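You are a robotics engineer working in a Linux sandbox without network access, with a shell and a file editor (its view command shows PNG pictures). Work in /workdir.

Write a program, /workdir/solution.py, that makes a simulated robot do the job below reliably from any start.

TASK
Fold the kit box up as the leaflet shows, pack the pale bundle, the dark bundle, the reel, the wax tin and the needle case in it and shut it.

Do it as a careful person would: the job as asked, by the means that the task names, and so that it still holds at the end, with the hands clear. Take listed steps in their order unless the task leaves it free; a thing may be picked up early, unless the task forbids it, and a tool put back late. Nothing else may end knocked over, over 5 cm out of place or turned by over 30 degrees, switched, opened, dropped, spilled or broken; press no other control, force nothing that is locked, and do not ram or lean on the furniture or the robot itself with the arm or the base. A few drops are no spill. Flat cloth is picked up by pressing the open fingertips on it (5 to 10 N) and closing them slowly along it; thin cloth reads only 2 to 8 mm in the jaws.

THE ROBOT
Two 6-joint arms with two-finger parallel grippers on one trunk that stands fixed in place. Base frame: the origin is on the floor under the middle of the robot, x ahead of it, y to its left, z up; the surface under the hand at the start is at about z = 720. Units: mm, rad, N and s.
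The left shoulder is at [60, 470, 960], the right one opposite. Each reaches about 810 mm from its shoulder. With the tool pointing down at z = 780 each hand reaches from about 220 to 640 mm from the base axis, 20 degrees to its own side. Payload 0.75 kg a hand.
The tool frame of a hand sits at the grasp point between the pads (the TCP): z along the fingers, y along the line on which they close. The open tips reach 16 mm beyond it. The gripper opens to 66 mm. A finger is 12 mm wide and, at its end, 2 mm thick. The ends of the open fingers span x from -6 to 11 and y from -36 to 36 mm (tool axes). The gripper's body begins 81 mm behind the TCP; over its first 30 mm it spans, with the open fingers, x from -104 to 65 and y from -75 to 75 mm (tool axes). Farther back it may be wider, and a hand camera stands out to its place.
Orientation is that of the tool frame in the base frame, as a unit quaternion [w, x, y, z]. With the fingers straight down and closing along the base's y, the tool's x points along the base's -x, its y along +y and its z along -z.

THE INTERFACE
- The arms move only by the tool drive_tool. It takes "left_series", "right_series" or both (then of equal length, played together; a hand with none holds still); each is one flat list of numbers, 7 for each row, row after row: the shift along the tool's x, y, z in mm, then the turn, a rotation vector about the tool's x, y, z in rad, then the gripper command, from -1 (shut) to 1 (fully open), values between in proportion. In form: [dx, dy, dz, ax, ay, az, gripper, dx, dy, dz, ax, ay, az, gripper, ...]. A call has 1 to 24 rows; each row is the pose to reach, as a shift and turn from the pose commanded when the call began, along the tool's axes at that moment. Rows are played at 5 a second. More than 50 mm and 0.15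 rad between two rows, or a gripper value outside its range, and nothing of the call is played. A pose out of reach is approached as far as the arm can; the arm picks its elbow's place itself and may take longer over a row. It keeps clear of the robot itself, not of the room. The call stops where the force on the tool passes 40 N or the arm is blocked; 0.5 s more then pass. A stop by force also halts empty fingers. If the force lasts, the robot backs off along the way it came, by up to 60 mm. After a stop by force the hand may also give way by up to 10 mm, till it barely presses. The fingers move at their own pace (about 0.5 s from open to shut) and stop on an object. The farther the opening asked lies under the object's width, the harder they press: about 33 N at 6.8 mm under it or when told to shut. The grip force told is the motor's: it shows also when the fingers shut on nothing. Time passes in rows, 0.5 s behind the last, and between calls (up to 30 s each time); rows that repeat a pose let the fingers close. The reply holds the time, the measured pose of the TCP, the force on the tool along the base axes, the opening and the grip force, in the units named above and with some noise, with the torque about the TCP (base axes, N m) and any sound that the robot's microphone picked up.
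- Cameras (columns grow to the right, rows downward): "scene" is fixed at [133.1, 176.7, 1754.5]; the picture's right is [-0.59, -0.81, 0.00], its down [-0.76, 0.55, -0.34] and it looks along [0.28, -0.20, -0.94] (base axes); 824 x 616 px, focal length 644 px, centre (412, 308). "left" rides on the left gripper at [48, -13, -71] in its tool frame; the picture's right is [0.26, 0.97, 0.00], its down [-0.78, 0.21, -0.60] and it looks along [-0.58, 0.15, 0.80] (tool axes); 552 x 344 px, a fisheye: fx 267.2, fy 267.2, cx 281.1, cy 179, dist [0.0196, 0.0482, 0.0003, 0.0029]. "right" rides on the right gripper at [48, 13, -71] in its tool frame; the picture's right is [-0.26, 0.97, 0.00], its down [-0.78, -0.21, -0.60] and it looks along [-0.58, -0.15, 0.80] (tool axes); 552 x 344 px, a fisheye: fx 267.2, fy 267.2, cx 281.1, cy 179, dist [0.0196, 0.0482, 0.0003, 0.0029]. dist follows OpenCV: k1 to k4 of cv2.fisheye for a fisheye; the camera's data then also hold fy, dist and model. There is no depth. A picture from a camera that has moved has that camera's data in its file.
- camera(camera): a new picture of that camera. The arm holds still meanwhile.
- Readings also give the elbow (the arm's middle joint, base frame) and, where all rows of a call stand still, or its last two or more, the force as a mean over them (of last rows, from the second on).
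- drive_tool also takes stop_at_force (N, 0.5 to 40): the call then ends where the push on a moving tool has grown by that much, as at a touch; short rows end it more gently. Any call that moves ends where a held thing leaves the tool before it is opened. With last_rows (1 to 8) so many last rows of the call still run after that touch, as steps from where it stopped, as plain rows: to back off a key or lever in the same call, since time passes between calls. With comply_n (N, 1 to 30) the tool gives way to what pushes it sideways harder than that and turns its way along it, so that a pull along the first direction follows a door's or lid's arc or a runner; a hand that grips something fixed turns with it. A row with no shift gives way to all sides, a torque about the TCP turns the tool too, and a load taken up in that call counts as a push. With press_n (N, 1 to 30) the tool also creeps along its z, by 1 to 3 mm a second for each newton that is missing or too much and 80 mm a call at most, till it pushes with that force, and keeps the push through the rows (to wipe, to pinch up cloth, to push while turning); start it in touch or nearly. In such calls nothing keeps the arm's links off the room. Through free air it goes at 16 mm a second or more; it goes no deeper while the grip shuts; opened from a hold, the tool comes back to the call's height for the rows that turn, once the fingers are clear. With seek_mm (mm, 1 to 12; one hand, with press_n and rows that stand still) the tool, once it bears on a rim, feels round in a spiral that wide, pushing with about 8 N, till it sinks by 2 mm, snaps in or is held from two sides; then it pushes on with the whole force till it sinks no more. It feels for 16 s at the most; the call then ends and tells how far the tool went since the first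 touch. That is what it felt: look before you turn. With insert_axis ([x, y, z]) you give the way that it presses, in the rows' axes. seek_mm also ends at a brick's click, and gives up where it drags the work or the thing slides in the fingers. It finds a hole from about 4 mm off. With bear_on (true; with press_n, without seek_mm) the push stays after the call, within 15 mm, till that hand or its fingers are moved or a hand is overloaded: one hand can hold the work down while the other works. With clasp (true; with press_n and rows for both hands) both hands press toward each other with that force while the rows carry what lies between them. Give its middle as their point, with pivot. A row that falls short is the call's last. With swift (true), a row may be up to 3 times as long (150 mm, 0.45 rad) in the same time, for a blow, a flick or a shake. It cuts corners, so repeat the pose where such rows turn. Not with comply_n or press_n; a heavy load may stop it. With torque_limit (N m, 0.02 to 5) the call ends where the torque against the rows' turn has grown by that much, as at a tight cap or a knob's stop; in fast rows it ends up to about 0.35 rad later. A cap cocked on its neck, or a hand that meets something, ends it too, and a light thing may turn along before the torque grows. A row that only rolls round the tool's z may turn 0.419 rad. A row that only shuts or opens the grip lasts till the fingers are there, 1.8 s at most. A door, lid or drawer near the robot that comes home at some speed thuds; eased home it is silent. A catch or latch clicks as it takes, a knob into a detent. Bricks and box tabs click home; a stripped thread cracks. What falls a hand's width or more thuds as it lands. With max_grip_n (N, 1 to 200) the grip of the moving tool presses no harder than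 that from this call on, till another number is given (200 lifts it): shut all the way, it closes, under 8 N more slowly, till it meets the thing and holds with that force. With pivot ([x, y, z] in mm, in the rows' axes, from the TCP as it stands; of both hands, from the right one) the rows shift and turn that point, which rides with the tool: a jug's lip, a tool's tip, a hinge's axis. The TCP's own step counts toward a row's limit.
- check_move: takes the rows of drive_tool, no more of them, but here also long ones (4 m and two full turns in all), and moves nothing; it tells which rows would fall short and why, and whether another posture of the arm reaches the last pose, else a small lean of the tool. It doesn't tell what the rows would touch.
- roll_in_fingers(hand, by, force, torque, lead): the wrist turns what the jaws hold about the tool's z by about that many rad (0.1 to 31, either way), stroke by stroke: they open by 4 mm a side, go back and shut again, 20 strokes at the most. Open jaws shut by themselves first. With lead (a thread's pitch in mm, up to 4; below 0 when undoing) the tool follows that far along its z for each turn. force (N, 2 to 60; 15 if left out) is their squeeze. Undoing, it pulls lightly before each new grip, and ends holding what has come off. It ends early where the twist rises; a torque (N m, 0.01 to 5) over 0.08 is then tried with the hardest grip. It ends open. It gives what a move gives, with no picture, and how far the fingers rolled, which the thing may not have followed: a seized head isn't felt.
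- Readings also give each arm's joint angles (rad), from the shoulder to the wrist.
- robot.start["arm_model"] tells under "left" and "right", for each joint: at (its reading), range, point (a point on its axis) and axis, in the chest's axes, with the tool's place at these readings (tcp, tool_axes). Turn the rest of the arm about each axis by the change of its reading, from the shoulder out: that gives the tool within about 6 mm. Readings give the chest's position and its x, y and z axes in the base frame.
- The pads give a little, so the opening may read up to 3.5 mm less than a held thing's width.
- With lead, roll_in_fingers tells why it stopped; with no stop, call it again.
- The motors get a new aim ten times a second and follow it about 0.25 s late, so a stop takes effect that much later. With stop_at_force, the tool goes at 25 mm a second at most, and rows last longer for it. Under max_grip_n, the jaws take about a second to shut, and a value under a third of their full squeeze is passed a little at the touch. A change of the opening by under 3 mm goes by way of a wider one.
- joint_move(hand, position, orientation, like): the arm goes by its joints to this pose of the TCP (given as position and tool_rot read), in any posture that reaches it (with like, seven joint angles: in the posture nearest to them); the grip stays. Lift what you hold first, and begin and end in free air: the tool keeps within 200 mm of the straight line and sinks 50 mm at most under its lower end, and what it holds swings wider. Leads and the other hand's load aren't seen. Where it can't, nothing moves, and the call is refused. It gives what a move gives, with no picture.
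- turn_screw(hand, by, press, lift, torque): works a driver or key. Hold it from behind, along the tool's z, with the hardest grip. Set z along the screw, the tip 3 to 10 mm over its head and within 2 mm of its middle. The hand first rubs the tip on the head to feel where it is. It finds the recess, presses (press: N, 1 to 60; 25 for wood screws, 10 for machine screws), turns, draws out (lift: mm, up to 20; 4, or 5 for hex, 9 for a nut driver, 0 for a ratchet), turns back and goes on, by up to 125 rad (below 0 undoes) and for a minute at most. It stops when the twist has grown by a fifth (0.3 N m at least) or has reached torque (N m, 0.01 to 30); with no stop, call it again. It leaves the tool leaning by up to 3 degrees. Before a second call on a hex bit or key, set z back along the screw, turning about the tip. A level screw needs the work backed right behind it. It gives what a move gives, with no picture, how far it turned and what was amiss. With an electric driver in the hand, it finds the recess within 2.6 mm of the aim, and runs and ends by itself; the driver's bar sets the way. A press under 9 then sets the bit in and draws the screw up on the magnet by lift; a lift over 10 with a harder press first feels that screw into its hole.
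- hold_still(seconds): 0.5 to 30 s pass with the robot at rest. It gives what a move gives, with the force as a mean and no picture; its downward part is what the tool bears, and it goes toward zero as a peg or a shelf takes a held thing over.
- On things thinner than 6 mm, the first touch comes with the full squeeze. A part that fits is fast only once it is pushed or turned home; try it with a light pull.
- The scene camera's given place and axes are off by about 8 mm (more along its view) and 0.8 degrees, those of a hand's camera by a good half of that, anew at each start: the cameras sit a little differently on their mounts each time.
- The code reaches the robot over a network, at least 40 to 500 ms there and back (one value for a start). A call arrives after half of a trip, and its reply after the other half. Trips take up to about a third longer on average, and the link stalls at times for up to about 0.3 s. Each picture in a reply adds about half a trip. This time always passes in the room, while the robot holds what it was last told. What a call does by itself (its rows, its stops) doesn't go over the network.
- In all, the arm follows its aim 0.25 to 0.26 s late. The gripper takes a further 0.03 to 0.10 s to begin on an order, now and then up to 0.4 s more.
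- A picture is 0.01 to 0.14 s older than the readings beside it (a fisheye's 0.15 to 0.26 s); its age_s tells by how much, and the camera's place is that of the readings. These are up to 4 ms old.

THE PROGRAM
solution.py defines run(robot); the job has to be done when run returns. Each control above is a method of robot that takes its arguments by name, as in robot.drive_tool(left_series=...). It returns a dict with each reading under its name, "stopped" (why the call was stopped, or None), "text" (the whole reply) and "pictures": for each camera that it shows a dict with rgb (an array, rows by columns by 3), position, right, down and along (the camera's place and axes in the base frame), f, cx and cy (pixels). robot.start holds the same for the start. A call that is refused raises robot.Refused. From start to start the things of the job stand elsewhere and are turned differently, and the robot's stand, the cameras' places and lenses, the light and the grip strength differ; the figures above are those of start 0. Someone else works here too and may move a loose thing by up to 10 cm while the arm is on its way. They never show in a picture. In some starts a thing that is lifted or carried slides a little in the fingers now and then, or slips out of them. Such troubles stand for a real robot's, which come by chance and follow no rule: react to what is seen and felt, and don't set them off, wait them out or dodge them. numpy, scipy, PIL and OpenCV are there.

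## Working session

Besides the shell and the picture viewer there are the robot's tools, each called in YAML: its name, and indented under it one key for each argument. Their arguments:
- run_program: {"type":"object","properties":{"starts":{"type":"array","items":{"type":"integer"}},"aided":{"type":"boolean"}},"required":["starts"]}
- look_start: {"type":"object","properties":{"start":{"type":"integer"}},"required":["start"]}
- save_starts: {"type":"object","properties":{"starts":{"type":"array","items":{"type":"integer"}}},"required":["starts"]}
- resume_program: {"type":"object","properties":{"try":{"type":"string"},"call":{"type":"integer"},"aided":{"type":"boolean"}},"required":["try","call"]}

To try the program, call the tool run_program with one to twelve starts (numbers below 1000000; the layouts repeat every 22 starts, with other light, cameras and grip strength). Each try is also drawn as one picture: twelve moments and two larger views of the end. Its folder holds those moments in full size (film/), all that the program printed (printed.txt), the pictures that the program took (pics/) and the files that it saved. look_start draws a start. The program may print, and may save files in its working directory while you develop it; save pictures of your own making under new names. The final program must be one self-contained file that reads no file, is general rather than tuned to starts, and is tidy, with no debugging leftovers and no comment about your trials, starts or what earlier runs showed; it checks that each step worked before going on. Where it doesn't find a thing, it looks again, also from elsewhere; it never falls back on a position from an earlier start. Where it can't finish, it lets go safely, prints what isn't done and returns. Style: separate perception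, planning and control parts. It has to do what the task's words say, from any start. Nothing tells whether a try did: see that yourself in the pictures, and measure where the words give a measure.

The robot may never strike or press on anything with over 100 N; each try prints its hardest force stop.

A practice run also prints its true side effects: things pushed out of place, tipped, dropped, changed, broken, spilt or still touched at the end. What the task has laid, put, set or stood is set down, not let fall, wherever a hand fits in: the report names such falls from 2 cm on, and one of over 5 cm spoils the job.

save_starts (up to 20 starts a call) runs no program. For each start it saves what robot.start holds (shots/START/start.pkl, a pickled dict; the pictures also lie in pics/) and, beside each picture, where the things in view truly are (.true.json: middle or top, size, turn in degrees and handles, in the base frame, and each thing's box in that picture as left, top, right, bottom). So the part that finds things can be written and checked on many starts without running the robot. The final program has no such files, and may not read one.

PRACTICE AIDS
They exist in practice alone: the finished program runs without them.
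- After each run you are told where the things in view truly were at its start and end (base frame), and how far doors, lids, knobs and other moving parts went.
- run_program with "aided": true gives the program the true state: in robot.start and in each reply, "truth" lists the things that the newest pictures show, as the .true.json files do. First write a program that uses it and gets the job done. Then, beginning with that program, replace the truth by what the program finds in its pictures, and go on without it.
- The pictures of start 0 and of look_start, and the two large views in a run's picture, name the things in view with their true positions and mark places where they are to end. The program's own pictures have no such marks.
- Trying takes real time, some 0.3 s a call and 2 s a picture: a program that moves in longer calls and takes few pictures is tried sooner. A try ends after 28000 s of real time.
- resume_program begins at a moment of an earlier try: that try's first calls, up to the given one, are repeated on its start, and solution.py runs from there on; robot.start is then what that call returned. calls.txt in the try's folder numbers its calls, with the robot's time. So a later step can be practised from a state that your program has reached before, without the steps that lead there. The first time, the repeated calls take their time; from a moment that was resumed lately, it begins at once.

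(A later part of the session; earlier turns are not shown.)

```bash
cd /workdir; cat src/45_find.py src/60_plan.py src/75_eyes.py src/90_job.py
```

```text
# ======================================================================================
# Perception: finding the card and the leaflet
# ======================================================================================

def table_grid(xs, ys, step, height=0.0):
    x, y = np.meshgrid(np.arange(*xs, step), np.arange(*ys, step), indexing="ij")
    return np.stack([x, y, np.full(x.shape, TABLE + height)], -1)


def colours_at(view, eye, points):
    """Light and tint at points of the room, and which of them the picture shows; the arms are too dark to count."""
    pixels = view.project(eye, points)
    light, tint = view.sample(view.light, pixels), view.sample(view.tint, pixels)
    return light, tint, view.shows(pixels, 1) & ((points - eye[:3, 3]) @ eye[:3, 2] > 0) & (light > DARK)


def mat_colour(view, eye):
    """Light and tint of the bare table."""
    light, tint, shown = colours_at(view, eye, table_grid((250, 750), (-550, 550), 10))
    bare = shown & (tint < np.percentile(tint[shown], 15) + 0.035) if shown.any() else ~shown
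    return np.median(light[bare]), np.median(tint[bare])


def find_card(view, eye, yaws=range(-180, 180, 3)):
    """Place of the flat card, and the share of it that the picture bears out."""
    step, middle = 5.0, vec(0, 73, 0)
    grid, patch = table_grid((50, 850), (-700, 700), step), table_grid((-310, 311), (-310, 311), step, THICK / 2)
    _, tint, shown = colours_at(view, eye, grid)
    evidence = (shown * np.where(tint > CARD_TINT, 1, -1)).astype(np.float32)
    distance = Box((*-middle[:2], 0)).distance(patch.reshape(-1, 3)).reshape(patch.shape[:2])
    template = ((distance <= 0) - 1.5 * ((distance > 3) & (distance < 25))).astype(np.float32)
    best = (-np.inf, None)
    for yaw in yaws:
        rotation = cv2.getRotationMatrix2D((len(patch) // 2,) * 2, yaw, 1)
        scores = cv2.filter2D(evidence, -1, cv2.warpAffine(template, rotation, template.shape), borderType=cv2.BORDER_CONSTANT)
        if scores.max() > best[0]:
            spot = grid[np.unravel_index(scores.argmax(), scores.shape)] - turn(EZ, yaw) @ middle
            best = scores.max(), vec(*spot[:2], yaw)
    return best[1], best[0] / abs(template).sum()


def leaflet_foot(view, eye):
    """Points where, going away from the robot, the bare table gives way to paper."""
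    grid, (mat_light, mat_tint) = table_grid((500, 860), (-520, 480), 4), mat_colour(view, eye)
    light, tint, shown = colours_at(view, eye, grid)
    paper = shown & (tint > mat_tint + 0.045) & (tint < CARD_TINT + 0.02) & (light > 1.1 * mat_light)
    bare = shown & (tint < mat_tint + 0.045)
    rows = np.arange(3, len(grid) - 14)
    edge = np.array([bare[row - 3] & paper[row] & ~paper[row - 1] & (paper[row:row + 14].mean(0) > 0.4) for row in rows])
    columns = np.flatnonzero(edge.any(0))
    return grid[rows[edge.argmax(0)[columns]], columns, :2]


def find_leaflet(foot):
    """The leaflet that stands on most of these points, or None."""
    best, width = foot[:0], 425.0
    for a, b in itertools.combinations(foot[::1 + len(foot) // 40], 2):
        along = unit(b - a) * np.sign(b[1] - a[1])
        near = foot[abs((foot - a) @ (along[::-1] * (1, -1))) < 7]
        if along[1] > 0.86 and len(near) > len(best):
            spans = abs(near @ along - (near @ along)[:, None] - width / 2) <= width / 2
            best = max(best, near[spans[spans.sum(1).argmax()]], key=len)
    if len(best) < 25:
        return None
    line = np.polyfit(best[:, 1], best[:, 0], 1)
    right, left = (vec(np.polyval(line, y), y) for y in np.percentile(best[:, 1], (2, 98)))
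    unseen = max(10, width - np.linalg.norm(left - right)) * unit(left - right)
    return Leaflet(right - unseen, left + unseen)
# ======================================================================================
# Planning: ways through the room
# ======================================================================================

NO_PUSH = np.zeros(3)
Step = namedtuple("Step", "tool push opening pace", defaults=(NO_PUSH, None, 25.0))


class Room:
    """What the arms have to keep clear of. The fingers may touch the card, save for the `spared` panels."""

    def __init__(self):
        self.box, self.things, self.spared = None, {}, ()
        self.leaflet = Leaflet(vec(585, -600), vec(585, 600))

    def clearance(self, balls):
        x, _, z, radius = balls.T
        gaps = [z - TABLE - 25, np.hypot(np.maximum(x - 175, 0), np.maximum(z - 840, 0)), self.leaflet.distance(balls[:, :3])]
        if self.box:
            gaps.append(self.box.distance(balls[:, :3]))
        return np.min(gaps, axis=0) - radius

    def finger_clearance(self, balls):
        points = balls[:, :3]
        gaps = [self.box.distance(points, self.spared), self.leaflet.distance(points)]
        return np.min(gaps + [thing.distance(points) for thing in self.things.values()], axis=0) - balls[:, 3]

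    def sparing(self, panels, but=None):
        """This room with these panels spared, and without the thing named `but`."""
        room = copy.copy(self)
        room.spared, room.things = list(panels), {name: thing for name, thing in self.things.items() if name != but}
        return room


def gap_between(balls, others):
    gaps = np.linalg.norm(balls[:, None, :3] - others[:, :3], axis=2) - others[:, 3]
    return gaps.min(1) - balls[:, 3]


def resting_posture(arm):
    return arm.joints_for(aim(-EZ, EY, vec(330, 380 * arm.side, 930)))


def plan_route(arm, start, end, opening, room, others, enough=22.0):
    """Postures that lead from `start` to `end`, over and round what is in the way."""
    def clearance(postures):
        balls = np.concatenate([arm.body(q, opening) for q in postures])
        return min(room.clearance(balls).min(), gap_between(balls, others).min())

    def lifted(q, lift):
        return q - vec(0, lift, 0, 0, 0, 0)

    rest, lifts = resting_posture(arm), (0.1, 0.2, 0.35)
    routes = ([[end]] + [[lifted((start + end) / 2, lift), end] for lift in lifts]
              + [[lifted(start, lift), lifted(end, lift), end] for lift in lifts]
              + [[rest, end]] + [[lifted(start, lift), rest, lifted(end, lift), end] for lift in lifts])
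    wanted, gaps = min(enough, clearance([start, end]) - 1), []
    for route in routes:
        gaps.append(clearance(np.concatenate([np.linspace(a, b, 2 + int(abs(a - b).max() / 0.12))
                                              for a, b in zip([start] + route, route)])))
        if gaps[-1] >= wanted:
            break
    return routes[int(np.argmax(gaps))]


def calibration_postures(arm, room, start, random, count=13):
    """Varied postures that show the flat card to a hand's camera, ordered into a short tour from `start`."""
    card, postures = on_table(room.box.place), []
    for _ in range(6000):
        tip = carry(card, random.uniform((-120, -190, 60), (120, 300, 170)))
        tilt = turn(EX, random.uniform(-40, 40)) @ turn(EY, random.uniform(-40, 40)) @ turn(EZ, random.uniform(-180, 180))
        tool = aim(-tilt[:, 2], tilt[:, 1], tip)
        eye, ray = carry(tool, arm.mount[:3, 3]), tool[:3, :3] @ vec(-0.35, 0, 0.93)
        spot = carry(inverse(card), eye + ray * (TABLE - eye[2]) / ray[2])
        body = carry(tool, vec(0, 0, -110))
        if (280 < tip[0] < 540 and 270 < body[0] < 500 and arm.side * body[1] > -150
                and ray[2] < -0.5 and abs(spot[0]) < 90 and -130 < spot[1] < 260):
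            q = arm.joints_for(tool)
            if arm.margin(q) > 0.2 and abs(q[3]) < 1.5 and abs(q[5]) < 2.6 and room.clearance(arm.body(q, OPEN)).min() > 15:
                postures.append(q)
        if len(postures) == 12 * count:
            break
    postures = np.array(postures)
    scaled = postures / postures.std(0)
    chosen = [int(np.argmin(abs(postures - start).sum(1)))]
    while len(chosen) < count:
        chosen.append(int(np.linalg.norm(scaled[:, None] - scaled[chosen], axis=2).min(1).argmax()))
    tour = [chosen.pop(0)]
    while chosen:
        tour.append(chosen.pop(int(abs(postures[chosen] - postures[tour[-1]]).max(1).argmin())))
    return postures[tour]


def in_sight(arm, tool, points):
    """Which points the hand's camera shows past the open fingers."""
    camera, fingers = tool @ arm.true_mount(), (arm.balls + OPEN * arm.spread)[:FINGER_BALLS]
    rays, balls = unit(carry(inverse(camera), points)), carry(inverse(arm.true_mount()), fingers[:, :3])
    sideways, downward = (unit(rays[:, :2]) * np.degrees(np.arccos(rays[:, 2:]))).T
    hidden = (np.linalg.norm(np.cross(rays[:, None], balls), axis=2) < fingers[:, 3] + 2).any(1)
    return (abs(sideways) < 54) & (abs(downward + 1.5) < 32) & ~hidden & (rays @ camera[2, :3] < -0.55)


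def viewing_posture(arm, room, eyes, target, points):
    """The posture, with the camera at one of the `eyes` and turned toward `target`, that shows most of the points."""
    best = (-np.inf, None, None)
    for eye, roll, pitch in itertools.product(eyes, range(0, 360, 30), (5, 20)):
        axes = aim(target - eye, EY, eye)[:3, :3] @ turn(EZ, roll) @ turn(EX, -pitch)
        tool = pose(axes, eye) @ inverse(arm.true_mount())
        q = arm.joints_for(tool)
        score = min(150 * arm.margin(q), 30) - 3 * abs(q[3]) - 2 * abs(q[5])
        if score + 100 > best[0] and arm.margin(q) > 0.05:
            seen = in_sight(arm, tool, points)
            score += 100 * seen.mean()
            if score > best[0]:
                score -= 3 * max(0.0, 40 - room.clearance(arm.body(q, OPEN)).min())
                best = max(best, (score, q, seen), key=lambda entry: entry[0])
    if best[1] is None:
        raise Setback("no posture shows the place")
    return best[1:]


def survey_posture(arm, room, front):
    """A posture that shows the card's front part or its lid's part."""
    box, frames = room.box, room.box.frames()
    names = (["floor"] + FRONT + SIDES + EARS) if front else (["floor", "flap"] + BACK + WINGS + EARS[2:])
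    points = np.concatenate([carry(frames[name], RIMS[name][0][::5]) for name in names])
    target = (points.min(0) + points.max(0)) / 2
    near = box.local(target)[1] + (-1 if front else 1) * vec(20, 80)
    eyes = [box.point(x, y, z) for x in (-45, 0, 45) for y in near for z in (270, 320)]
    return viewing_posture(arm, room, eyes, target, points)[0]


def search_postures(arm, room, count, random):
    """Postures that between them show the table on the arm's side."""
    points = table_grid((250, 770), (100, 580), 40).reshape(-1, 3) * (1, arm.side, 1)
    for _ in range(count):
        target = points[random.permutation(len(points))[:30]].mean(0)
        eyes = [vec(np.clip(target[0] + x, 330, 560), target[1] + y, TABLE + 310) for x in (-70, 0) for y in (-50, 50)]
        posture, seen = viewing_posture(arm, room, eyes, target, points)
        yield posture
        points = points[~seen]
        if len(points) < 4:
            return
# ======================================================================================
# Control: looking
# ======================================================================================

def front_hand(box):
    return "right" if abs(wrap(box.place[2])) < 90 else "left"


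class Eyes:
    """Takes the pictures, and keeps what is known of the room up to date."""

    def __init__(self, rig):
        self.rig, self.room = rig, rig.room
        self.cameras = {**rig.arms, "scene": SceneCamera()}
        self.overviews, self.searched, self.random = [], None, np.random.default_rng(1)

    def shoot(self, camera):
        """A picture, and the true pose of the camera that took it."""
        rig, view = self.rig, self.rig.look(camera)
        eye = self.cameras[camera].true_camera(view.reported)[0]
        for hand, arm in rig.arms.items():
            for balls in arm.parts(rig.joints(hand), rig.width(hand))[:2 if hand == camera else None]:
                view.hide(eye, balls)
        return view, eye

    def shoot_from(self, hand, posture):
        self.rig.travel(hand, posture, OPEN)
        return self.shoot(hand)

    def tour(self, hand):
        """Pictures of the table on a hand's side."""
        for posture in search_postures(self.rig.arms[hand], self.room, 4, self.random):
            yield self.shoot_from(hand, posture)

    def find_card(self):
        """Look for the flat card from above and, failing that, with the hands."""
        for shot in itertools.chain([self.shoot("scene")], *map(self.tour, HANDS)):
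            place, share = find_card(*shot)
            if share > 0.4:
                self.room.box = Box(place)
                self.room.leaflet = find_leaflet(leaflet_foot(*shot)) or self.room.leaflet
                return shot[0]
        raise Setback("the flat card was not found")

    def calibrate(self):
        """Find the flat card, and from pictures of it the errors of the arms and cameras."""
        rig = self.rig
        for camera in self.cameras.values():
            camera.errors[:] = 0
        first = self.find_card()
        box = self.room.box
        calibration = Calibration(self.cameras, box)
        calibration.add(first)
        for hand, arm in rig.arms.items():
            rig.retire(other(hand))
            view, eye = self.shoot_from(hand, survey_posture(arm, self.room, hand == front_hand(box)))
            calibration.add(view, find_card(view, eye, box.place[2] + np.arange(-10, 11, 2))[0])
            for posture in calibration_postures(arm, self.room, rig.joints(hand), self.random):
                with contextlib.suppress(Setback):
                    rig.travel(hand, posture)
                    rig.drives[hand].learn(rig.joints(hand), 0.3)
                    calibration.add(rig.look(hand))
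            rig.retire(hand)
        calibration.add(rig.look("scene"))
        good = calibration.finish()
        if min(good[hand] for hand in HANDS) < 9:
            raise Setback("the pictures of the flat card do not agree")
        self.room.leaflet = find_leaflet(leaflet_foot(*self.shoot("scene"))) or self.room.leaflet

    def survey(self, panels):
        """Look the card over with both hands, after these panels were worked on."""
        shots = []
        for hand, arm in self.rig.arms.items():
            shots.append(self.shoot_from(hand, survey_posture(arm, self.room, hand == front_hand(self.room.box))))
            self.rig.retire(hand)
        self.see_card(shots + [self.shoot("scene")], panels)

    def glance(self, hand, name):
        """Look at a panel from where the hand is."""
        self.see_card([self.shoot(hand)], [name])

    def search(self):
        """Look for the things all over the table."""
        self.overviews = []
        for hand in HANDS:
            self.overviews += self.tour(hand)
            self.rig.retire(hand)
        self.overviews.append(self.shoot("scene"))
        self.see_things(self.overviews)
        self.searched = self.room.box.folded({}), list(self.room.things.values())

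    def inspect(self, hand, name):
        """Look at a thing from where the hand is."""
        if not self.see_thing(self.shoot(hand), name):
            del self.room.things[name]
            raise Setback(f"the {name} is not where it was")

    def is_bare(self, points):
        """Where the search showed bare table, or only the card and the things."""
        box, things = self.searched
        bare = (box.distance(points.reshape(-1, 3)) < 8).reshape(points.shape[:-1])
        for thing in things:
            bare |= thing.beside(points) < 16
        for view, eye in self.overviews:
            (light, tint, shown), (mat_light, mat_tint) = colours_at(view, eye, points), mat_colour(view, eye)
            bare |= shown & (abs(tint - mat_tint) < 0.05) & (abs(np.log((light + 1) / mat_light)) < 0.3)
        return bare
# ======================================================================================
# The job: look, do the first step that is not done, and look again
# ======================================================================================

Task = namedtuple("Task", "name act panels tries", defaults=((), 6))


class Job:
    def __init__(self, robot):
        self.rig = Rig(robot)
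        self.room, self.eyes = self.rig.room, Eyes(self.rig)
        self.packer, self.folder = Packer(self.rig, self.eyes), None
        self.tries = Counter()

    def run(self):
        while task := next(self.open_tasks(), None):
            if self.tries[task.name] >= task.tries:
                raise Trouble(task.name)
            self.tries[task.name] += 1
            self.attempt(task.name, task.act)
            if task.panels and not any(self.attempt("look at the card", self.eyes.survey, task.panels) for _ in range(3)):
                raise Trouble("find the card again")

    def attempt(self, name, act, *arguments):
        try:
            act(*arguments)
            return True
        except Setback as setback:
            print(f"Setback ({name}): {setback}")
            self.withdraw()
            return False

    def withdraw(self):
        for _ in range(4):
            try:
                return self.rig.withdraw()
            except Setback:
                continue
        raise Trouble("take the hands away")

    def prepare(self):
        for hand in HANDS:
            self.rig.retire(hand)
        self.eyes.calibrate()
        self.folder = Folder(self.rig, self.eyes)

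    def open_tasks(self):
        """What is still to do, in order; only the first of these is ever taken up."""
        if not self.folder:
            yield Task("find the flat card", self.prepare, tries=3)
        if missing := [name for name in KINDS if name not in self.room.things]:
            yield Task(f"find the {missing[0]}", self.eyes.search, tries=6)
        box, folder = self.room.box, self.folder
        if not box.latched():
            yield from self.fold_walls()
        if self.rig.clicks < 2 and self.tries["seat the tabs"] < 2:
            yield Task("seat the tabs", folder.seat_tabs, FRONT)
        if box.folds["back"] < 10 or not self.tries["raise the back wall"]:
            yield from self.fold_lid()
        for name, thing in ((name, self.room.things[name]) for name in KINDS):
            if not is_packed(box, thing):
                yield Task(f"pack the {name}", lambda: self.packer.pack(name), tries=6)
        if not box.shut():
            if box.folds["back"] < 40:
                yield from self.fold_ears(EARS[2:])
            yield Task("shut the lid", folder.shut_lid, BACK + ["flap"])

    def make_room(self, within):
        box = self.room.box
        for name, thing in self.room.things.items():
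            if spare_room(box, thing.footprint()).min() < 0 and not is_packed(box, thing):
                yield Task(f"put the {name} aside", lambda: self.packer.park(name))
        place = work_places(box)[0]
        change = place_change(box.place, place)
        if np.linalg.norm(change[:2]) > within or abs(change[2]) > within / 3:
            yield Task("bring the card within reach", lambda: self.folder.drag(place), ["floor"], 24)

    def fold_walls(self):
        box, folder = self.room.box, self.folder
        for side in flat_sides(box):
            yield from self.make_room(15 if box.folds[side] < LIFTED else 20)
            yield Task(f"fold side {side[1]:+}", lambda: folder.fold_side(side), [side] + ears_of(side))
        if box.folds["front"] < 30:
            yield from self.make_room(20)
            yield from self.fold_ears(EARS)
            yield Task("raise the front wall", folder.raise_front, FRONT)
        yield Task("roll the front wall over", folder.roll_over, FRONT)

    def fold_ears(self, ears):
        """A back ear that stands out over the back wall's crease would jam it."""
        for ear in ears:
            if self.room.box.folds[ear] < (90 if ear[0] == "back ear" else 84):
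                yield Task(f"fold {ear[0]} {ear[1]:+}", lambda: self.folder.fold_ear(ear), [ear], 5)

    def fold_lid(self):
        box, folder = self.room.box, self.folder
        if box.folds["back"] < 8:
            yield from self.make_room(22)
        for name in flat_lid_parts(box):
            if name == "flap":
                yield Task("fold the flap", folder.fold_flap, [name])
            yield Task(f"fold wing {name[1]:+}", lambda: folder.fold_wing(name), [name])
        yield from self.fold_ears(EARS[2:])
        yield Task("raise the back wall", folder.lift_lid, BACK)


def run(robot):
    job = Job(robot)
    try:
        job.run()
        print("The box is folded, packed and shut.")
    except Trouble as trouble:
        print(f"Not done: could not {trouble}; the steps after that are left undone.")
```

```bash
cd /workdir; cat src/67_carry.py src/85_pack.py dev/x.py dev/off.py dev/e20.py
```

```text
# ======================================================================================
# Planning: where things go, and how they are carried there
# ======================================================================================

Transfer = namedtuple("Transfer", "ease hold width start change goal")
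GRIP_HEIGHT, INSIDE = 8.0, 70.0


def flat_sides(box):
    """The side walls that are still to be folded, the farther one first."""
    return [side for side in SIDES[::-1 if cosd(box.place[2]) > 0 else 1]
            if box.folds[side] < 83 and max(box.folds[ear] for ear in ears_of(side)) < 40]


def flat_lid_parts(box):
    return [name for name, least in zip(WINGS + ["flap"], (84, 84, 40)) if box.folds[name] < least]


def work_places(box):
    """Where the card is still to lie for both hands to reach: its far side wall, its other walls, its lid, its inside."""
    facing = 1 if cosd(box.place[2]) > 0 else -1
    places = [vec(x, y * facing, 90 - 90 * facing) for x, y in ((375, -45), (403, 0), (392, -140), (380, -40))]
    if box.latched():
        return places[2 if flat_lid_parts(box) else 3:]
    return places[0 if ("side", facing) in flat_sides(box) else 1:]


def spare_room(box, points):
    """How far points on the table lie outside the space that the card, and the fingers round it, will need."""
    places = work_places(box)
    walled = box.folded(dict.fromkeys(SIDES + EARS + FRONT, 90))
    shapes = [box] * (len(places) - 2) + [walled] * min(len(places), 2)
    gaps = [Box(a + share * place_change(a, b), shape.folds).distance(points) - 10
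            for a, b, shape in zip([box.place] + places, places, shapes) for share in np.linspace(0, 1, 6)]
    for place, lifted in zip(places[-2::-1], (["flap"] + WINGS, FRONT + SIDES + EARS, SIDES + EARS)):
        gaps.append(Box(place, box.folds).distance(points, lifted) - 30)
    return np.min(gaps, axis=0)


def is_packed(box, thing):
    return abs(box.local(thing.footprint())[:, :2]).max() < INSIDE + 8 and box.latched()


def hand_for(thing):
    return "left" if thing.place[1] > 0 else "right"


def parking_places(arm, room, thing, is_bare):
    """The thing, turned in several ways, at near spots that are bare, out of the way and easy to reach."""
    step = 6.0
    grid = table_grid((220, 660), sorted((80 * arm.side, 680 * arm.side)), step)
    points, patch = grid.reshape(-1, 3), table_grid((-42, 43), (-42, 43), step)
    gaps = np.minimum(spare_room(Box(room.box.place), points) + 18, room.sparing((), thing.name).finger_clearance(
        np.c_[points, np.zeros(len(points))])).reshape(grid.shape[:2])
    bare = np.pad(is_bare(grid), 1).astype(np.uint8)
    gaps = np.minimum(gaps, step * cv2.distanceTransform(bare, cv2.DIST_L2, 3)[1:-1, 1:-1] + 10).astype(np.float32)
    reach, way = (np.linalg.norm(grid[..., :2] - centre[:2], axis=2) for centre in (arm.shoulder, thing.place))
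    spots = []
    for yaw in range(0, 180, 30):
        outline = (Thing(thing.name, (0, 0, yaw)).beside(patch) < step / 2).astype(np.uint8)
        rooms = np.min([cv2.erode(gaps, outline), (560 - reach) / 2, reach - 230, np.full(reach.shape, 34)], axis=0)
        best = np.unravel_index(np.argmax(rooms - 0.03 * way), rooms.shape)
        spots.append((rooms[best], (*grid[best][:2], yaw)))
    needed = max(16, max(spots)[0] - 6)
    if max(spots)[0] < needed:
        raise Setback(f"no bare spot for the {thing.name}")
    return [Thing(thing.name, vec(*place) + (0, 0, more)) for gap, place in spots if gap >= needed for more in (0, 180)]


def packing_places(room, thing):
    """The thing at its own place in the box or, if that is taken, at the freest others."""
    box, others = room.box, room.sparing((), thing.name).things.values()

    def at(x, y, yaw):
        return Thing(thing.name, (*box.point(x, y)[:2], box.place[2] + yaw), THICK)

    def gap(candidate):
        rim = candidate.footprint()
        return min([INSIDE + 4 - abs(box.local(rim)[:, :2]).max()] + [packed.beside(rim).min() for packed in others]
                   + [candidate.beside(vec(*packed.place[:2], 0)) for packed in others])

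    x, y = np.sign(cosd(box.place[2])) * vec(*thing.kind.slot)
    spots = [(x + dx, y + dy, 90) for dx, dy in ((0, 0), (4, 0), (-4, 0), (0, 4), (0, -4)) if gap(at(x + dx, y + dy, 90)) > 2]
    if not spots:
        spots = sorted(itertools.product(range(-54, 55, 6), range(-54, 55, 6), (0, 90)), key=lambda spot: -gap(at(*spot)))[:5]
    return [at(x, y, yaw + more) for x, y, yaw in spots for more in range(0, 360, 45 if thing.round else 180)]


def holding_poses(kind):
    """Tool poses, in a thing's own frame, in which the jaws can take it, with the width that they take."""
    ways = [(EY, kind.width)] + [(EX, kind.length)] * (kind.width < kind.length < OPEN - 10)
    return [(aim(turn(closing, lean) @ -EZ, flip * closing, GRIP_HEIGHT * EZ), width)
            for closing, width in ways for lean in (-45, -35, -25, -15, 0, 15, 25, 35, 45) for flip in SIGNS]


def carried_frames(transfer, step=15.0):
    count = 2 + int((np.linalg.norm(transfer.change[:2]) + abs(transfer.change[2])) / step)
    return [raised(on_table(transfer.start.place + share * transfer.change), transfer.goal.base)
            for share in np.linspace(0, 1, count)]


def plan_transfer(arm, room, thing, goals):
    """The easiest way to take a thing and to set it down as one of the goals."""
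    room, transfers = room.sparing(room.box.standing(), thing.name), []
    starts = [Thing(thing.name, (*thing.place[:2], yaw), thing.base) for yaw in range(0, 180, 20)] if thing.round else [thing]
    for hold, width in holding_poses(thing.kind):
        takes = [comfort(arm, [Step(backed(start.frame() @ hold, back), opening=min(width + 24, OPEN)) for back in (70, 0)], room)
                 for start in starts]
        if max(takes) > -15:
            puts = [comfort(arm, [Step(goal.frame() @ hold, opening=width + 5)], room) for goal in goals]
            transfers += [Transfer(-8 * np.logaddexp(-take / 8, -put / 8) - 0.1 * width, hold, width, start,
                                   place_change(start.place, goal.place), goal)
                          for take, start in zip(takes, starts) for put, goal in zip(puts, goals)]
    best = Transfer(-np.inf, *[None] * 5)
    for transfer in sorted(transfers, key=lambda transfer: -transfer.ease)[:150]:
        if transfer.ease <= best.ease:
            break
        postures = np.array([arm.joints_for(raised(frame @ transfer.hold, 70)) for frame in carried_frames(transfer, 60)])
        ease = min(transfer.ease, *(150 * arm.margin(q) + 5 for q in postures)) - 100 * (abs(np.diff(postures, axis=0)).max() > 2)
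        best = max(best, transfer._replace(ease=ease), key=lambda transfer: transfer.ease)
    return best


def carrying_steps(arm, room, transfer):
    """Carry a thing as low as clears the other things and the card."""
    frames, heights, needed = carried_frames(transfer), np.arange(36, 190, 6), []
    for frame in frames:
        load = np.c_[carry(frame, transfer.start.rim(12)[0]), np.zeros(len(transfer.start.rim(12)[0]))]
        balls = np.r_[arm.body(arm.joints_for(frame @ transfer.hold), transfer.width)[:-8], load]
        points = (balls[:, :3] + heights[:, None, None] * EZ).reshape(-1, 3)
        gaps = (room.box.distance(points, room.box.standing()).reshape(len(heights), -1) - balls[:, 3]).min(1)
        needed.append(max([heights[0], *(heights[gaps < 8] + 6)]))
    needed = np.max([needed, needed[1:] + needed[-1:], needed[:1] + needed[:-1]], axis=0)
    needed = np.minimum(np.maximum.accumulate(needed), np.maximum.accumulate(needed[::-1])[::-1])
    return [Step(raised(frame @ transfer.hold, height), pace=20) for frame, height in zip(frames, needed)]
# ======================================================================================
# Control: moving the things
# ======================================================================================

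class Packer:
    """Takes things up and sets them down."""

    def __init__(self, rig, eyes):
        self.rig, self.eyes, self.room = rig, eyes, rig.room
        self.parked = set()

    def park(self, name):
        """Put a thing out of the way and within easy reach."""
        hand = hand_for(self.room.things[name])
        self.move(hand, name, lambda thing: parking_places(self.rig.arms[hand], self.room, thing, self.eyes.is_bare))
        self.parked.add(name)

    def pack(self, name):
        """Put a thing in the box; one that is awkward to reach is first brought nearer."""
        thing = self.room.things[name]
        hand = hand_for(thing)
        if name not in self.parked and plan_transfer(self.rig.arms[hand], self.room, thing, packing_places(self.room, thing)).ease < -2:
            self.park(name)
        self.parked.discard(name)
        self.move(hand, name, lambda thing: packing_places(self.room, thing))

    def move(self, hand, name, goals):
        rig = self.rig
        transfer = self._come_over(hand, name, goals)
        take, put = transfer.start.frame() @ transfer.hold, transfer.goal.frame() @ transfer.hold
        steps = carrying_steps(rig.arms[hand], self.room, transfer)
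        rig.move(hand, Step(backed(take, 34), opening=min(transfer.width + 24, OPEN), pace=16))
        rig.settle(hand)
        rig.move(hand, Step(take, pace=8))
        rig.settle(hand, 1.5)
        del self.room.things[name]
        rig.laden = hand
        rig.move(hand, *[Step(take, opening=0.0)] * 5)
        self._check_grip(hand, transfer)
        rig.move(hand, Step(raised(take, 8), pace=8), *steps, Step(raised(put, 32), pace=10))
        self._check_grip(hand, transfer)
        rig.settle(hand)
        rig.move(hand, Step(raised(put, 6), pace=7), Step(put, -3 * EZ, pace=3))
        rig.move(hand, *[Step(put, opening=transfer.width + 6)] * 4)
        self.room.things[name], rig.laden = transfer.goal, None
        rig.move(hand, Step(raised(put, 30), pace=8), Step(raised(put, 62)), Step(raised(backed(put, 40), 62), opening=OPEN))
        self.eyes.inspect(hand, name)
        rig.retire(hand)

    def _come_over(self, hand, name, goals):
        """Hover over a thing till it is seen where it was expected; gives the plan for moving it."""
        rig, arm = self.rig, self.rig.arms[hand]
        for _ in range(4):
            thing = self.room.things[name]
            transfer = plan_transfer(arm, self.room, thing, goals(thing))
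            if transfer.ease < -25:
                raise Setback(f"the {name} is out of reach")
            rig.travel(hand, arm.joints_for(backed(transfer.start.frame() @ transfer.hold, 75)), OPEN)
            self.eyes.inspect(hand, name)
            seen = self.room.things[name]
            moved = np.r_[seen.place[:2] - thing.place[:2], 0 if seen.round else wrap(seen.place[2] - thing.place[2], 180)]
            if abs(moved).max() < 12:
                start = Thing(name, transfer.start.place + moved, seen.base)
                return transfer._replace(start=start, change=transfer.change - moved)
        raise Setback(f"the {name} does not stay in one place")

    def _check_grip(self, hand, transfer):
        if not -6 < self.rig.width(hand) - transfer.width < 4:
            raise Setback(f"the {transfer.start.name} is not in the jaws")
# ---- experiment helpers ----
import pickle, time, os, glob, sys, traceback
np.set_printoptions(precision=1,suppress=True,linewidth=200)
LOG=open('log.txt','w')
def log(*a):
    print(*a,file=LOG);LOG.flush()
FLAT={'left back ear':(-107.1,111.8),'back wall':(0,112.2),'left side':(-107.2,0),'front wall':(0,-112.2),'wall top':(0,-141.2),'inner wall':(0,-169.6),'right front ear':(107.1,-112.3),'left lid wing':(-96.9,222.7),'lid':(0,219.3),'left front ear':(-107.1,-112.3),'right back ear':(107.1,111.8),'right lid wing':(96.9,222.7),'lid flap':(0,321.6),'right side':(107.2,0),'':(0,0)}
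NAMES={'left side':('side',-1),'right side':('side',1),'front wall':'front','wall top':'ridge','inner wall':'inner','back wall':'back','lid':'lid','lid flap':'flap','left front ear':('front ear',-1),'right front ear':('front ear',1),'left back ear':('back ear',-1),'right back ear':('back ear',1),'left lid wing':('wing',-1),'right lid wing':('wing',1),'':'floor'}
def truthfolds(T):
    F={NAMES[n[8:]]:t['now'] for n,t in T.items() if n.startswith('kit box') and 'now' in t}
    if 'back' not in F and 'kit box lid' in T and 'kit box' in T:
        p=Box((*T['kit box']['centre'][:2],T['kit box']['yaw'])).local(T['kit box lid']['pivot']);F['back']=float(np.degrees(np.arctan2(p[2]-1,p[1]-WALL_Y)))
    return F
def truthbox(T,old=None):
    "Box from a truth dict (true frame); folds not listed are kept from old"
    folds=dict(old.folds) if old else {};new=truthfolds(T);folds.update(new)
    F=Box((0,0,0),folds).frames();a=[];b=[];seen=set(new)|{'floor'}
    for n,t in T.items():
        if n.startswith('kit box') and n[8:] in FLAT:
            p=k=NAMES[n[8:]];ok=True
            while p: ok&=p in seen or abs(folds.get(p,0))<1;p=PANELS[p].parent
            if ok: a.append(carry(F[k],vec(*FLAT[n[8:]],1.25))[:2]);b.append(t['centre'][:2])
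    if len(a)<4: return Box(vec(*T['kit box']['centre'][:2],T['kit box']['yaw']),folds) if 'kit box' in T else Box((np.nan,)*3,folds)
    a=np.array(a);b=np.array(b);a0=a-a.mean(0);b0=b-b.mean(0)
    y=np.degrees(np.arctan2((a0[:,0]*b0[:,1]-a0[:,1]*b0[:,0]).sum(),(a0*b0).sum()))
    return Box(np.r_[b.mean(0)-turn(EZ,y)[:2,:2]@a.mean(0),y],folds)
def short(k): return k if isinstance(k,str) else ''.join(w[0] for w in k[0].split())+'LR'[k[1]>0]
def folds(b,only=None): return ' '.join(f'{short(k)}={v:.0f}' for k,v in b.folds.items() if (abs(v)>1.5 if only is None else abs(v-only.folds[k])>2))
class D: task=None;offset=np.eye(4);true=None;job=None;VISION=();PEEK=();n=0
def tocal(p): return np.r_[carry(D.offset,vec(*p[:2],0))[:2],p[2]+np.degrees(rotation_vector(D.offset[:3,:3])[2])]
def union(shots): return {t['name']:t for v,_ in shots for t in v.truth}
def truththing(T,n):
    t=T[n];return Thing(n,tocal((*t['centre'][:2],t['yaw']+(90 if 'bundle' in n else 0))),max(0.,t['foot_top_z'][0]-TABLE))
class Spy:
    def __init__(s,r): s.r=r;s.count=0;s.start=r.start;s.Refused=r.Refused
    def __getattr__(s,n):
        f=getattr(s.r,n)
        def g(**k):
            s.count+=1
            try: s.last=r=f(**k)
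            except s.Refused as e: log('   !! refused',s.count,n,str(e)[:200]);raise
            odd=[l for l in r['text'].split('\n') if l and not l.startswith(('stops so far','time','left_','right_','chest','left joints','right joints'))]
            if odd and n!='camera': log('   !!',s.count,n,str(odd)[:200])
            return r
        return g
_look=Rig.look
def look(s,c):
    v=_look(s,c);v.truth=s.robot.last.get('truth',[]);v.number=s.robot.count;return v
Rig.look=look
def record(kind,eyes,shots,what,**more):
    r=eyes.room
    with open('looks.pkl','ab') as f: pickle.dump(dict(kind=kind,what=what,shots=[(v.number,v.camera,e) for v,e in shots],box=(r.box.place.copy(),dict(r.box.folds)),things={n:(t.place.copy(),t.base) for n,t in r.things.items()},T=union(shots),offset=D.offset,task=D.task,mounts={h:a.true_mount() for h,a in eyes.rig.arms.items()},**more),f)
_calibrate=Eyes.calibrate
def calibrate(s):
    _calibrate(s);T=union([s.shoot('scene')])
    if 'kit box' in T: t=truthbox(T);D.offset=on_table(s.room.box.place)@inverse(on_table(t.place));D.true=Box(s.room.box.place);log('cal',s.room.box.place,t.place)
    log('leaflet',s.room.leaflet.frame[:2,3],round(s.room.leaflet.width))
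Eyes.calibrate=calibrate
_finish=Calibration.finish
def finish(s):
    g=_finish(s);log('good',[int(v) for v in g.values()],*[c.errors for c in s.cameras.values()]);return g
Calibration.finish=finish
_see={n:getattr(Eyes,n,None) for n in('see_card','see_things','see_thing')}
def see_card(s,shots,panels,*a):
    T=union(shots);box=s.room.box;t=None
    if T:
        t=truthbox(T,Box(box.place,{**D.true.folds,**{p:box.folds[p] for p in panels}}));t.place=box.place.copy() if np.isnan(t.place[0]) else tocal(t.place);D.true=t
    record('card',s,shots,panels,true=t and (t.place,t.folds));old=Box(box.place,box.folds)
    if 'card' in D.VISION: _see['see_card'](s,shots,panels,*a)
    else: box.place[:]=t.place;box.folds.update(t.folds)
    log('##' if len(shots)>1 else '  glance','t=%d'%s.rig.reply['time'],'#%d'%s.rig.robot.count,box.place,folds(box) if len(shots)>1 else folds(box,old),*(['| TRUE',place_change(box.place,t.place),folds(t,box)] if t and 'card' in D.VISION else []))
def tell_things(s,T,names):
    for n in names:
        t=s.room.things.get(n);u=truththing(T,n) if n in T else None
        log('  thing',n,t and t.place,t and t.base,*(['| TRUE',place_change(t.place,u.place) if t else u.place] if u and 'things' in D.VISION else []),*(['tilt',T[n]['tilt']] if u and T[n]['tilt'] else []),*(['local',s.room.box.local(vec(*t.place[:2],0))[:2]] if t and t.base else []))
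def see_things(s,shots):
    T=union(shots);record('things',s,shots,None)
    if 'things' in D.VISION: _see['see_things'](s,shots)
    else: s.room.things.update({n:truththing(T,n) for n in KINDS if n in T})
    tell_things(s,T,KINDS)
def see_thing(s,shot,n):
    T=union([shot]);record('thing',s,[shot],n)
    if 'things' in D.VISION: ok=_see['see_thing'](s,shot,n)
    elif ok:=n in T: s.room.things[n]=truththing(T,n)
    tell_things(s,T,[n]);return ok
Eyes.see_card,Eyes.see_things,Eyes.see_thing=see_card,see_things,see_thing
def callers():
    f=sys._getframe(2);out=[]
    while f: out.append(f.f_code.co_name);f=f.f_back
    return out
_play=Rig.play
def play(s,aims,**o):
    _play(s,aims,**o);c=callers()
    if set(c)&{'travel','settle','look','rise','approach'} or not s.room.box: return
    tag=next(n for n in c if n not in('move','stroke','follow') or n=='move' and c.count('move')==1 and c[0]!='move') if c.count('move')<2 else 'carry'
    if 'pack' in c or 'park' in c: tag='carry'
    h=next(iter(aims)) if tag!='_tuck_flap' else list(aims)[-1];F=on_table(s.room.box.place);o=other(h);end=''
    if tag in D.PEEK:
        T={t['name']:t for k in(HANDS if tag in('shut_lid','_tuck_flap') else (h,)) for t in s.robot.camera(camera=k).get('truth',[])};b=s.room.box
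        end=' '.join(f'{short(k)}={v:.0f}' for k,v in truthfolds(T).items() if abs(v-b.folds[k])>2)
        if k:=T.get('kit box'):
            d=place_change(b.place,tocal((*k['centre'][:2],k['yaw'])));end+=(f" tilt {k['tilt']}" if k['tilt'] else '')+(f' moved {d}' if abs(d).max()>3 else '')
    log(f'    {tag[:10]:10s}',h[0],carry(inverse(F),carry(s.tool(h),TIP)),'lag',s.lag(h)@F[:3,:3],'F',(np.array(s.reply[h+'_ft_force'])@F[:3,:3]).round().astype(int),'w',s.width(h),*(['| H',s.lag(o)@F[:3,:3]] if s.drives[o].aim.push[2]<-1 else []),'#%d'%s.robot.count,end)
Rig.play=play
_team=Folder.team_up
def team_up(s,h,*a):
    st=_team(s,h,*a);t=s.rig.goal(other(h));log('   ',h,st,'holder lean',np.degrees(np.arccos(-t[2,2])).round(),s.box.local(carry(t,TIP)));return st
Folder.team_up=team_up
_over=Packer._come_over
def come_over(s,h,n,g):
    t=_over(s,h,n,g);log('   ',h,'ease %.0f'%t.ease,'lean %.0f'%np.degrees(np.arccos(-t.hold[2,2])),'width',t.width,t.start.place,'->',t.goal.place);return t
Packer._come_over=come_over
def save(job):
    rig=job.rig;r=rig.room;D.n+=1
    st=dict(errors={c:a.errors for c,a in job.eyes.cameras.items()},drives={h:{**d.__dict__,'arm':None,'aim':tuple(d.aim)} for h,d in rig.drives.items()},
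        reply={k:v for k,v in rig.reply.items() if k not in('pictures','truth')},start={k:v for k,v in D.first.items() if k!='truth'},calls=rig.robot.count,offset=D.offset,box=r.box and r.box.__dict__,true=D.true and D.true.__dict__,
        things={n:(t.place,t.base) for n,t in r.things.items()},leaflet=r.leaflet.__dict__,tries=dict(job.tries),clicks=rig.clicks,parked=job.packer.parked,task=D.task,ready=bool(job.folder),
        searched=job.eyes.searched and (job.eyes.searched[0].__dict__,[(t.name,t.place,t.base) for t in job.eyes.searched[1]]),
        overviews=[(v.camera,{**v.lens},e) for v,e in job.eyes.overviews] if job.eyes.overviews is not getattr(D,'saved',None) else None)
    D.saved=job.eyes.overviews
    st['start']['pictures']={c:{**p,'rgb':None} for c,p in st['start']['pictures'].items()}
    pickle.dump(st,open('st_%04d.pkl'%rig.robot.count,'wb'))
def restore(st,robot,folder):
    robot=Spy(robot);D.first=robot.start=st['start'];job=Job(robot);rig=job.rig;r=rig.room
    rig.reply=st['reply'];robot.count=st['calls'];D.offset=st['offset'];r.box=Box(**st['box']);D.true=st['true'] and Box(**st['true']);r.leaflet.__dict__.update(st['leaflet'])
    r.things.update({n:Thing(n,*v) for n,v in st['things'].items()});job.tries.update(st['tries']);rig.clicks=st['clicks'];job.packer.parked=st['parked'];job.folder=Folder(rig,job.eyes)
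    for c,a in job.eyes.cameras.items(): a.errors=st['errors'][c]
    for h in HANDS: d=rig.drives[h];d.__dict__.update(st['drives'][h]);d.arm=rig.arms[h];d.aim=Aim(*d.aim)
    for f in sorted(glob.glob(folder+'/st_*.pkl')):
        if int(f[-8:-4])<=st['calls'] and (o:=pickle.load(open(f,'rb'))['overviews']): job.eyes.overviews=[(View(k,p),e) for k,p,e in o]
    job.eyes.searched=st['searched'] and (Box(**st['searched'][0]),[Thing(*t) for t in st['searched'][1]])
    return job
def resume(robot,path):
    f=glob.glob('/workdir/runs/'+path+'.pkl')[0];st=pickle.load(open(f,'rb'));log('resumed',f,st['reply']['time'],robot.start['time']);job=restore(st,robot,os.path.dirname(f))
    job.tries[st['task'] if 'task' in st else max(st['tries'],key=list(st['tries']).index)]-=1;return job
_attempt=Job.attempt
def attempt(s,name,act,*a):
    if not a: D.task=name;save(s);log('==',name,s.tries[name],'t=%d'%s.rig.reply['time'],'#%d'%s.rig.robot.count)
    if name==getattr(D,'STOP',None): raise Trouble('stop')
    return _attempt(s,name,act,*a)
Job.attempt=attempt
_print=print
def print(*a,**k):
    _print(*a,**k)
    if not k and LOG is not sys.stdout: log('>>',*a)
def go(job):
    try: job.run();log('DONE t=%d'%job.rig.reply['time'])
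    except Trouble as t: log('TROUBLE',t)
    except Exception: log('CRASH',traceback.format_exc())
def fresh(robot): D.first=robot.start;return Job(Spy(robot))
_plan_team=plan_team
def plan_team(arm,holder,room,plan,holds,styles=STYLES):
    t=time.time();s,h=_plan_team(arm,holder,room,plan,holds,styles)
    log('    team %.0f/%.0f gap %.0f cpu %.0f'%(comfort(arm,plan(s),room),comfort(holder,[h],room),gap_between(stroke_body(arm,plan(s)),stroke_body(holder,[h._replace(opening=0.)])).min(),time.time()-t));return s,h
exec(open('/workdir/dev/load.py').read())
exec(open('/workdir/dev/x.py').read().replace("open('log.txt','w')","sys.stdout"))
def picture(f):
    p=json.load(open(f[:-3]+'json'));p['rgb']=cv2.imread(f)[...,::-1].copy();return p
def view_of(f): return View(f[:-4].split('_')[-1],picture(f))
def truth_of(s): return {t['name']:t for f in glob.glob(f'/workdir/shots/{s}/pics/*.true.json') for t in json.load(open(f))['things']}
def looks(run):
    out=[]
    with open(run+'/looks.pkl','rb') as f:
        while True:
            try: out.append(pickle.load(f))
            except EOFError: return out
def records(pattern='04[03]',kind=None):
    out=[]
    for run in sorted(glob.glob(f'/workdir/runs/{pattern}_*')):
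        if not os.path.exists(run+'/looks.pkl'): continue
        calls=[int(l.split()[0]) for l in open(run+'/calls.txt') if 'camera' in l]
        pics=sorted(glob.glob(run+'/pics/*.png'),key=lambda f:int(os.path.basename(f).split('_')[0]))[3:]
        m=dict(zip(calls,pics));last=None
        for k,r in enumerate(looks(run)):
            r['id']=f"{run[-12:-9] if run[-9]=='_' else run.split('/')[-1][:3]}.{run.split('start')[-1]}.{k}";r['files']=[m.get(n,'') for n,c,e in r['shots']];r['run']=run
            if all(f.endswith(c+'.png') for f,(n,c,e) in zip(r['files'],r['shots'])) and kind in(None,r['kind']): out.append(r)
    return out
@functools.cache
def arms_of(run):
    st=pickle.load(open(sorted(glob.glob(run+'/st_*.pkl'))[-1],'rb'));A={h:Arm(h,st['start']) for h in HANDS}
    for h in HANDS: A[h].errors=st['errors'][h]
    return A
def shots_of(r):
    S=[(view_of(f),e) for f,(n,c,e) in zip(r['files'],r['shots'])]
    for v,e in S:
        for h,a in arms_of(r['run']).items():
            P=a.parts(a.solve(v.reported@inverse(a.mount)),OPEN)[:2] if h==v.camera else a.parts(resting_posture(a),OPEN) if len(S)>1 else []
            for p in P: v.hide(e,p)
    return S
def draw(view,eye,box=None,things=(),gain=1.3,col=(0,255,0),im=None,S=1):
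    if im is None: im=cv2.resize(cv2.convertScaleAbs(view.rgb[...,::-1],alpha=gain),None,fx=S,fy=S,interpolation=cv2.INTER_CUBIC)
    P=[card_rim(view,eye,box,k)[0] for k in(0,1)] if box else []
    for t in things: P+=[raised(np.eye(4),t.kind.height)[:3,3]+t.footprint()]
    for p in P:
        for u in (view.project(eye,p)+.5)*S-.5: cv2.circle(im,tuple(np.round(u).astype(int)),0 if S<2 else 1,col,-1)
    return im
def crop(view,eye,im,centre,size=(552,344),S=1):
    if view.camera!='scene': return im
    u=view.project(eye,centre)*S;k=1.6
    return cv2.warpAffine(im,np.array([[k,0,size[0]*S/2-k*u[0]],[0,k,size[1]*S/2-k*u[1]]]),(size[0]*S,size[1]*S),flags=cv2.INTER_CUBIC)
def sheet(ims,cols,f='/workdir/tmp/a.png'):
    ims=list(ims)
    while len(ims)%cols: ims.append(0*ims[0])
    cv2.imwrite(f,np.vstack([np.hstack(ims[i:i+cols]) for i in range(0,len(ims),cols)]))
def run(robot):
    D.PEEK=('roll_over','shut_lid','_tuck_flap','lift_lid')
    go(fresh(robot))
```

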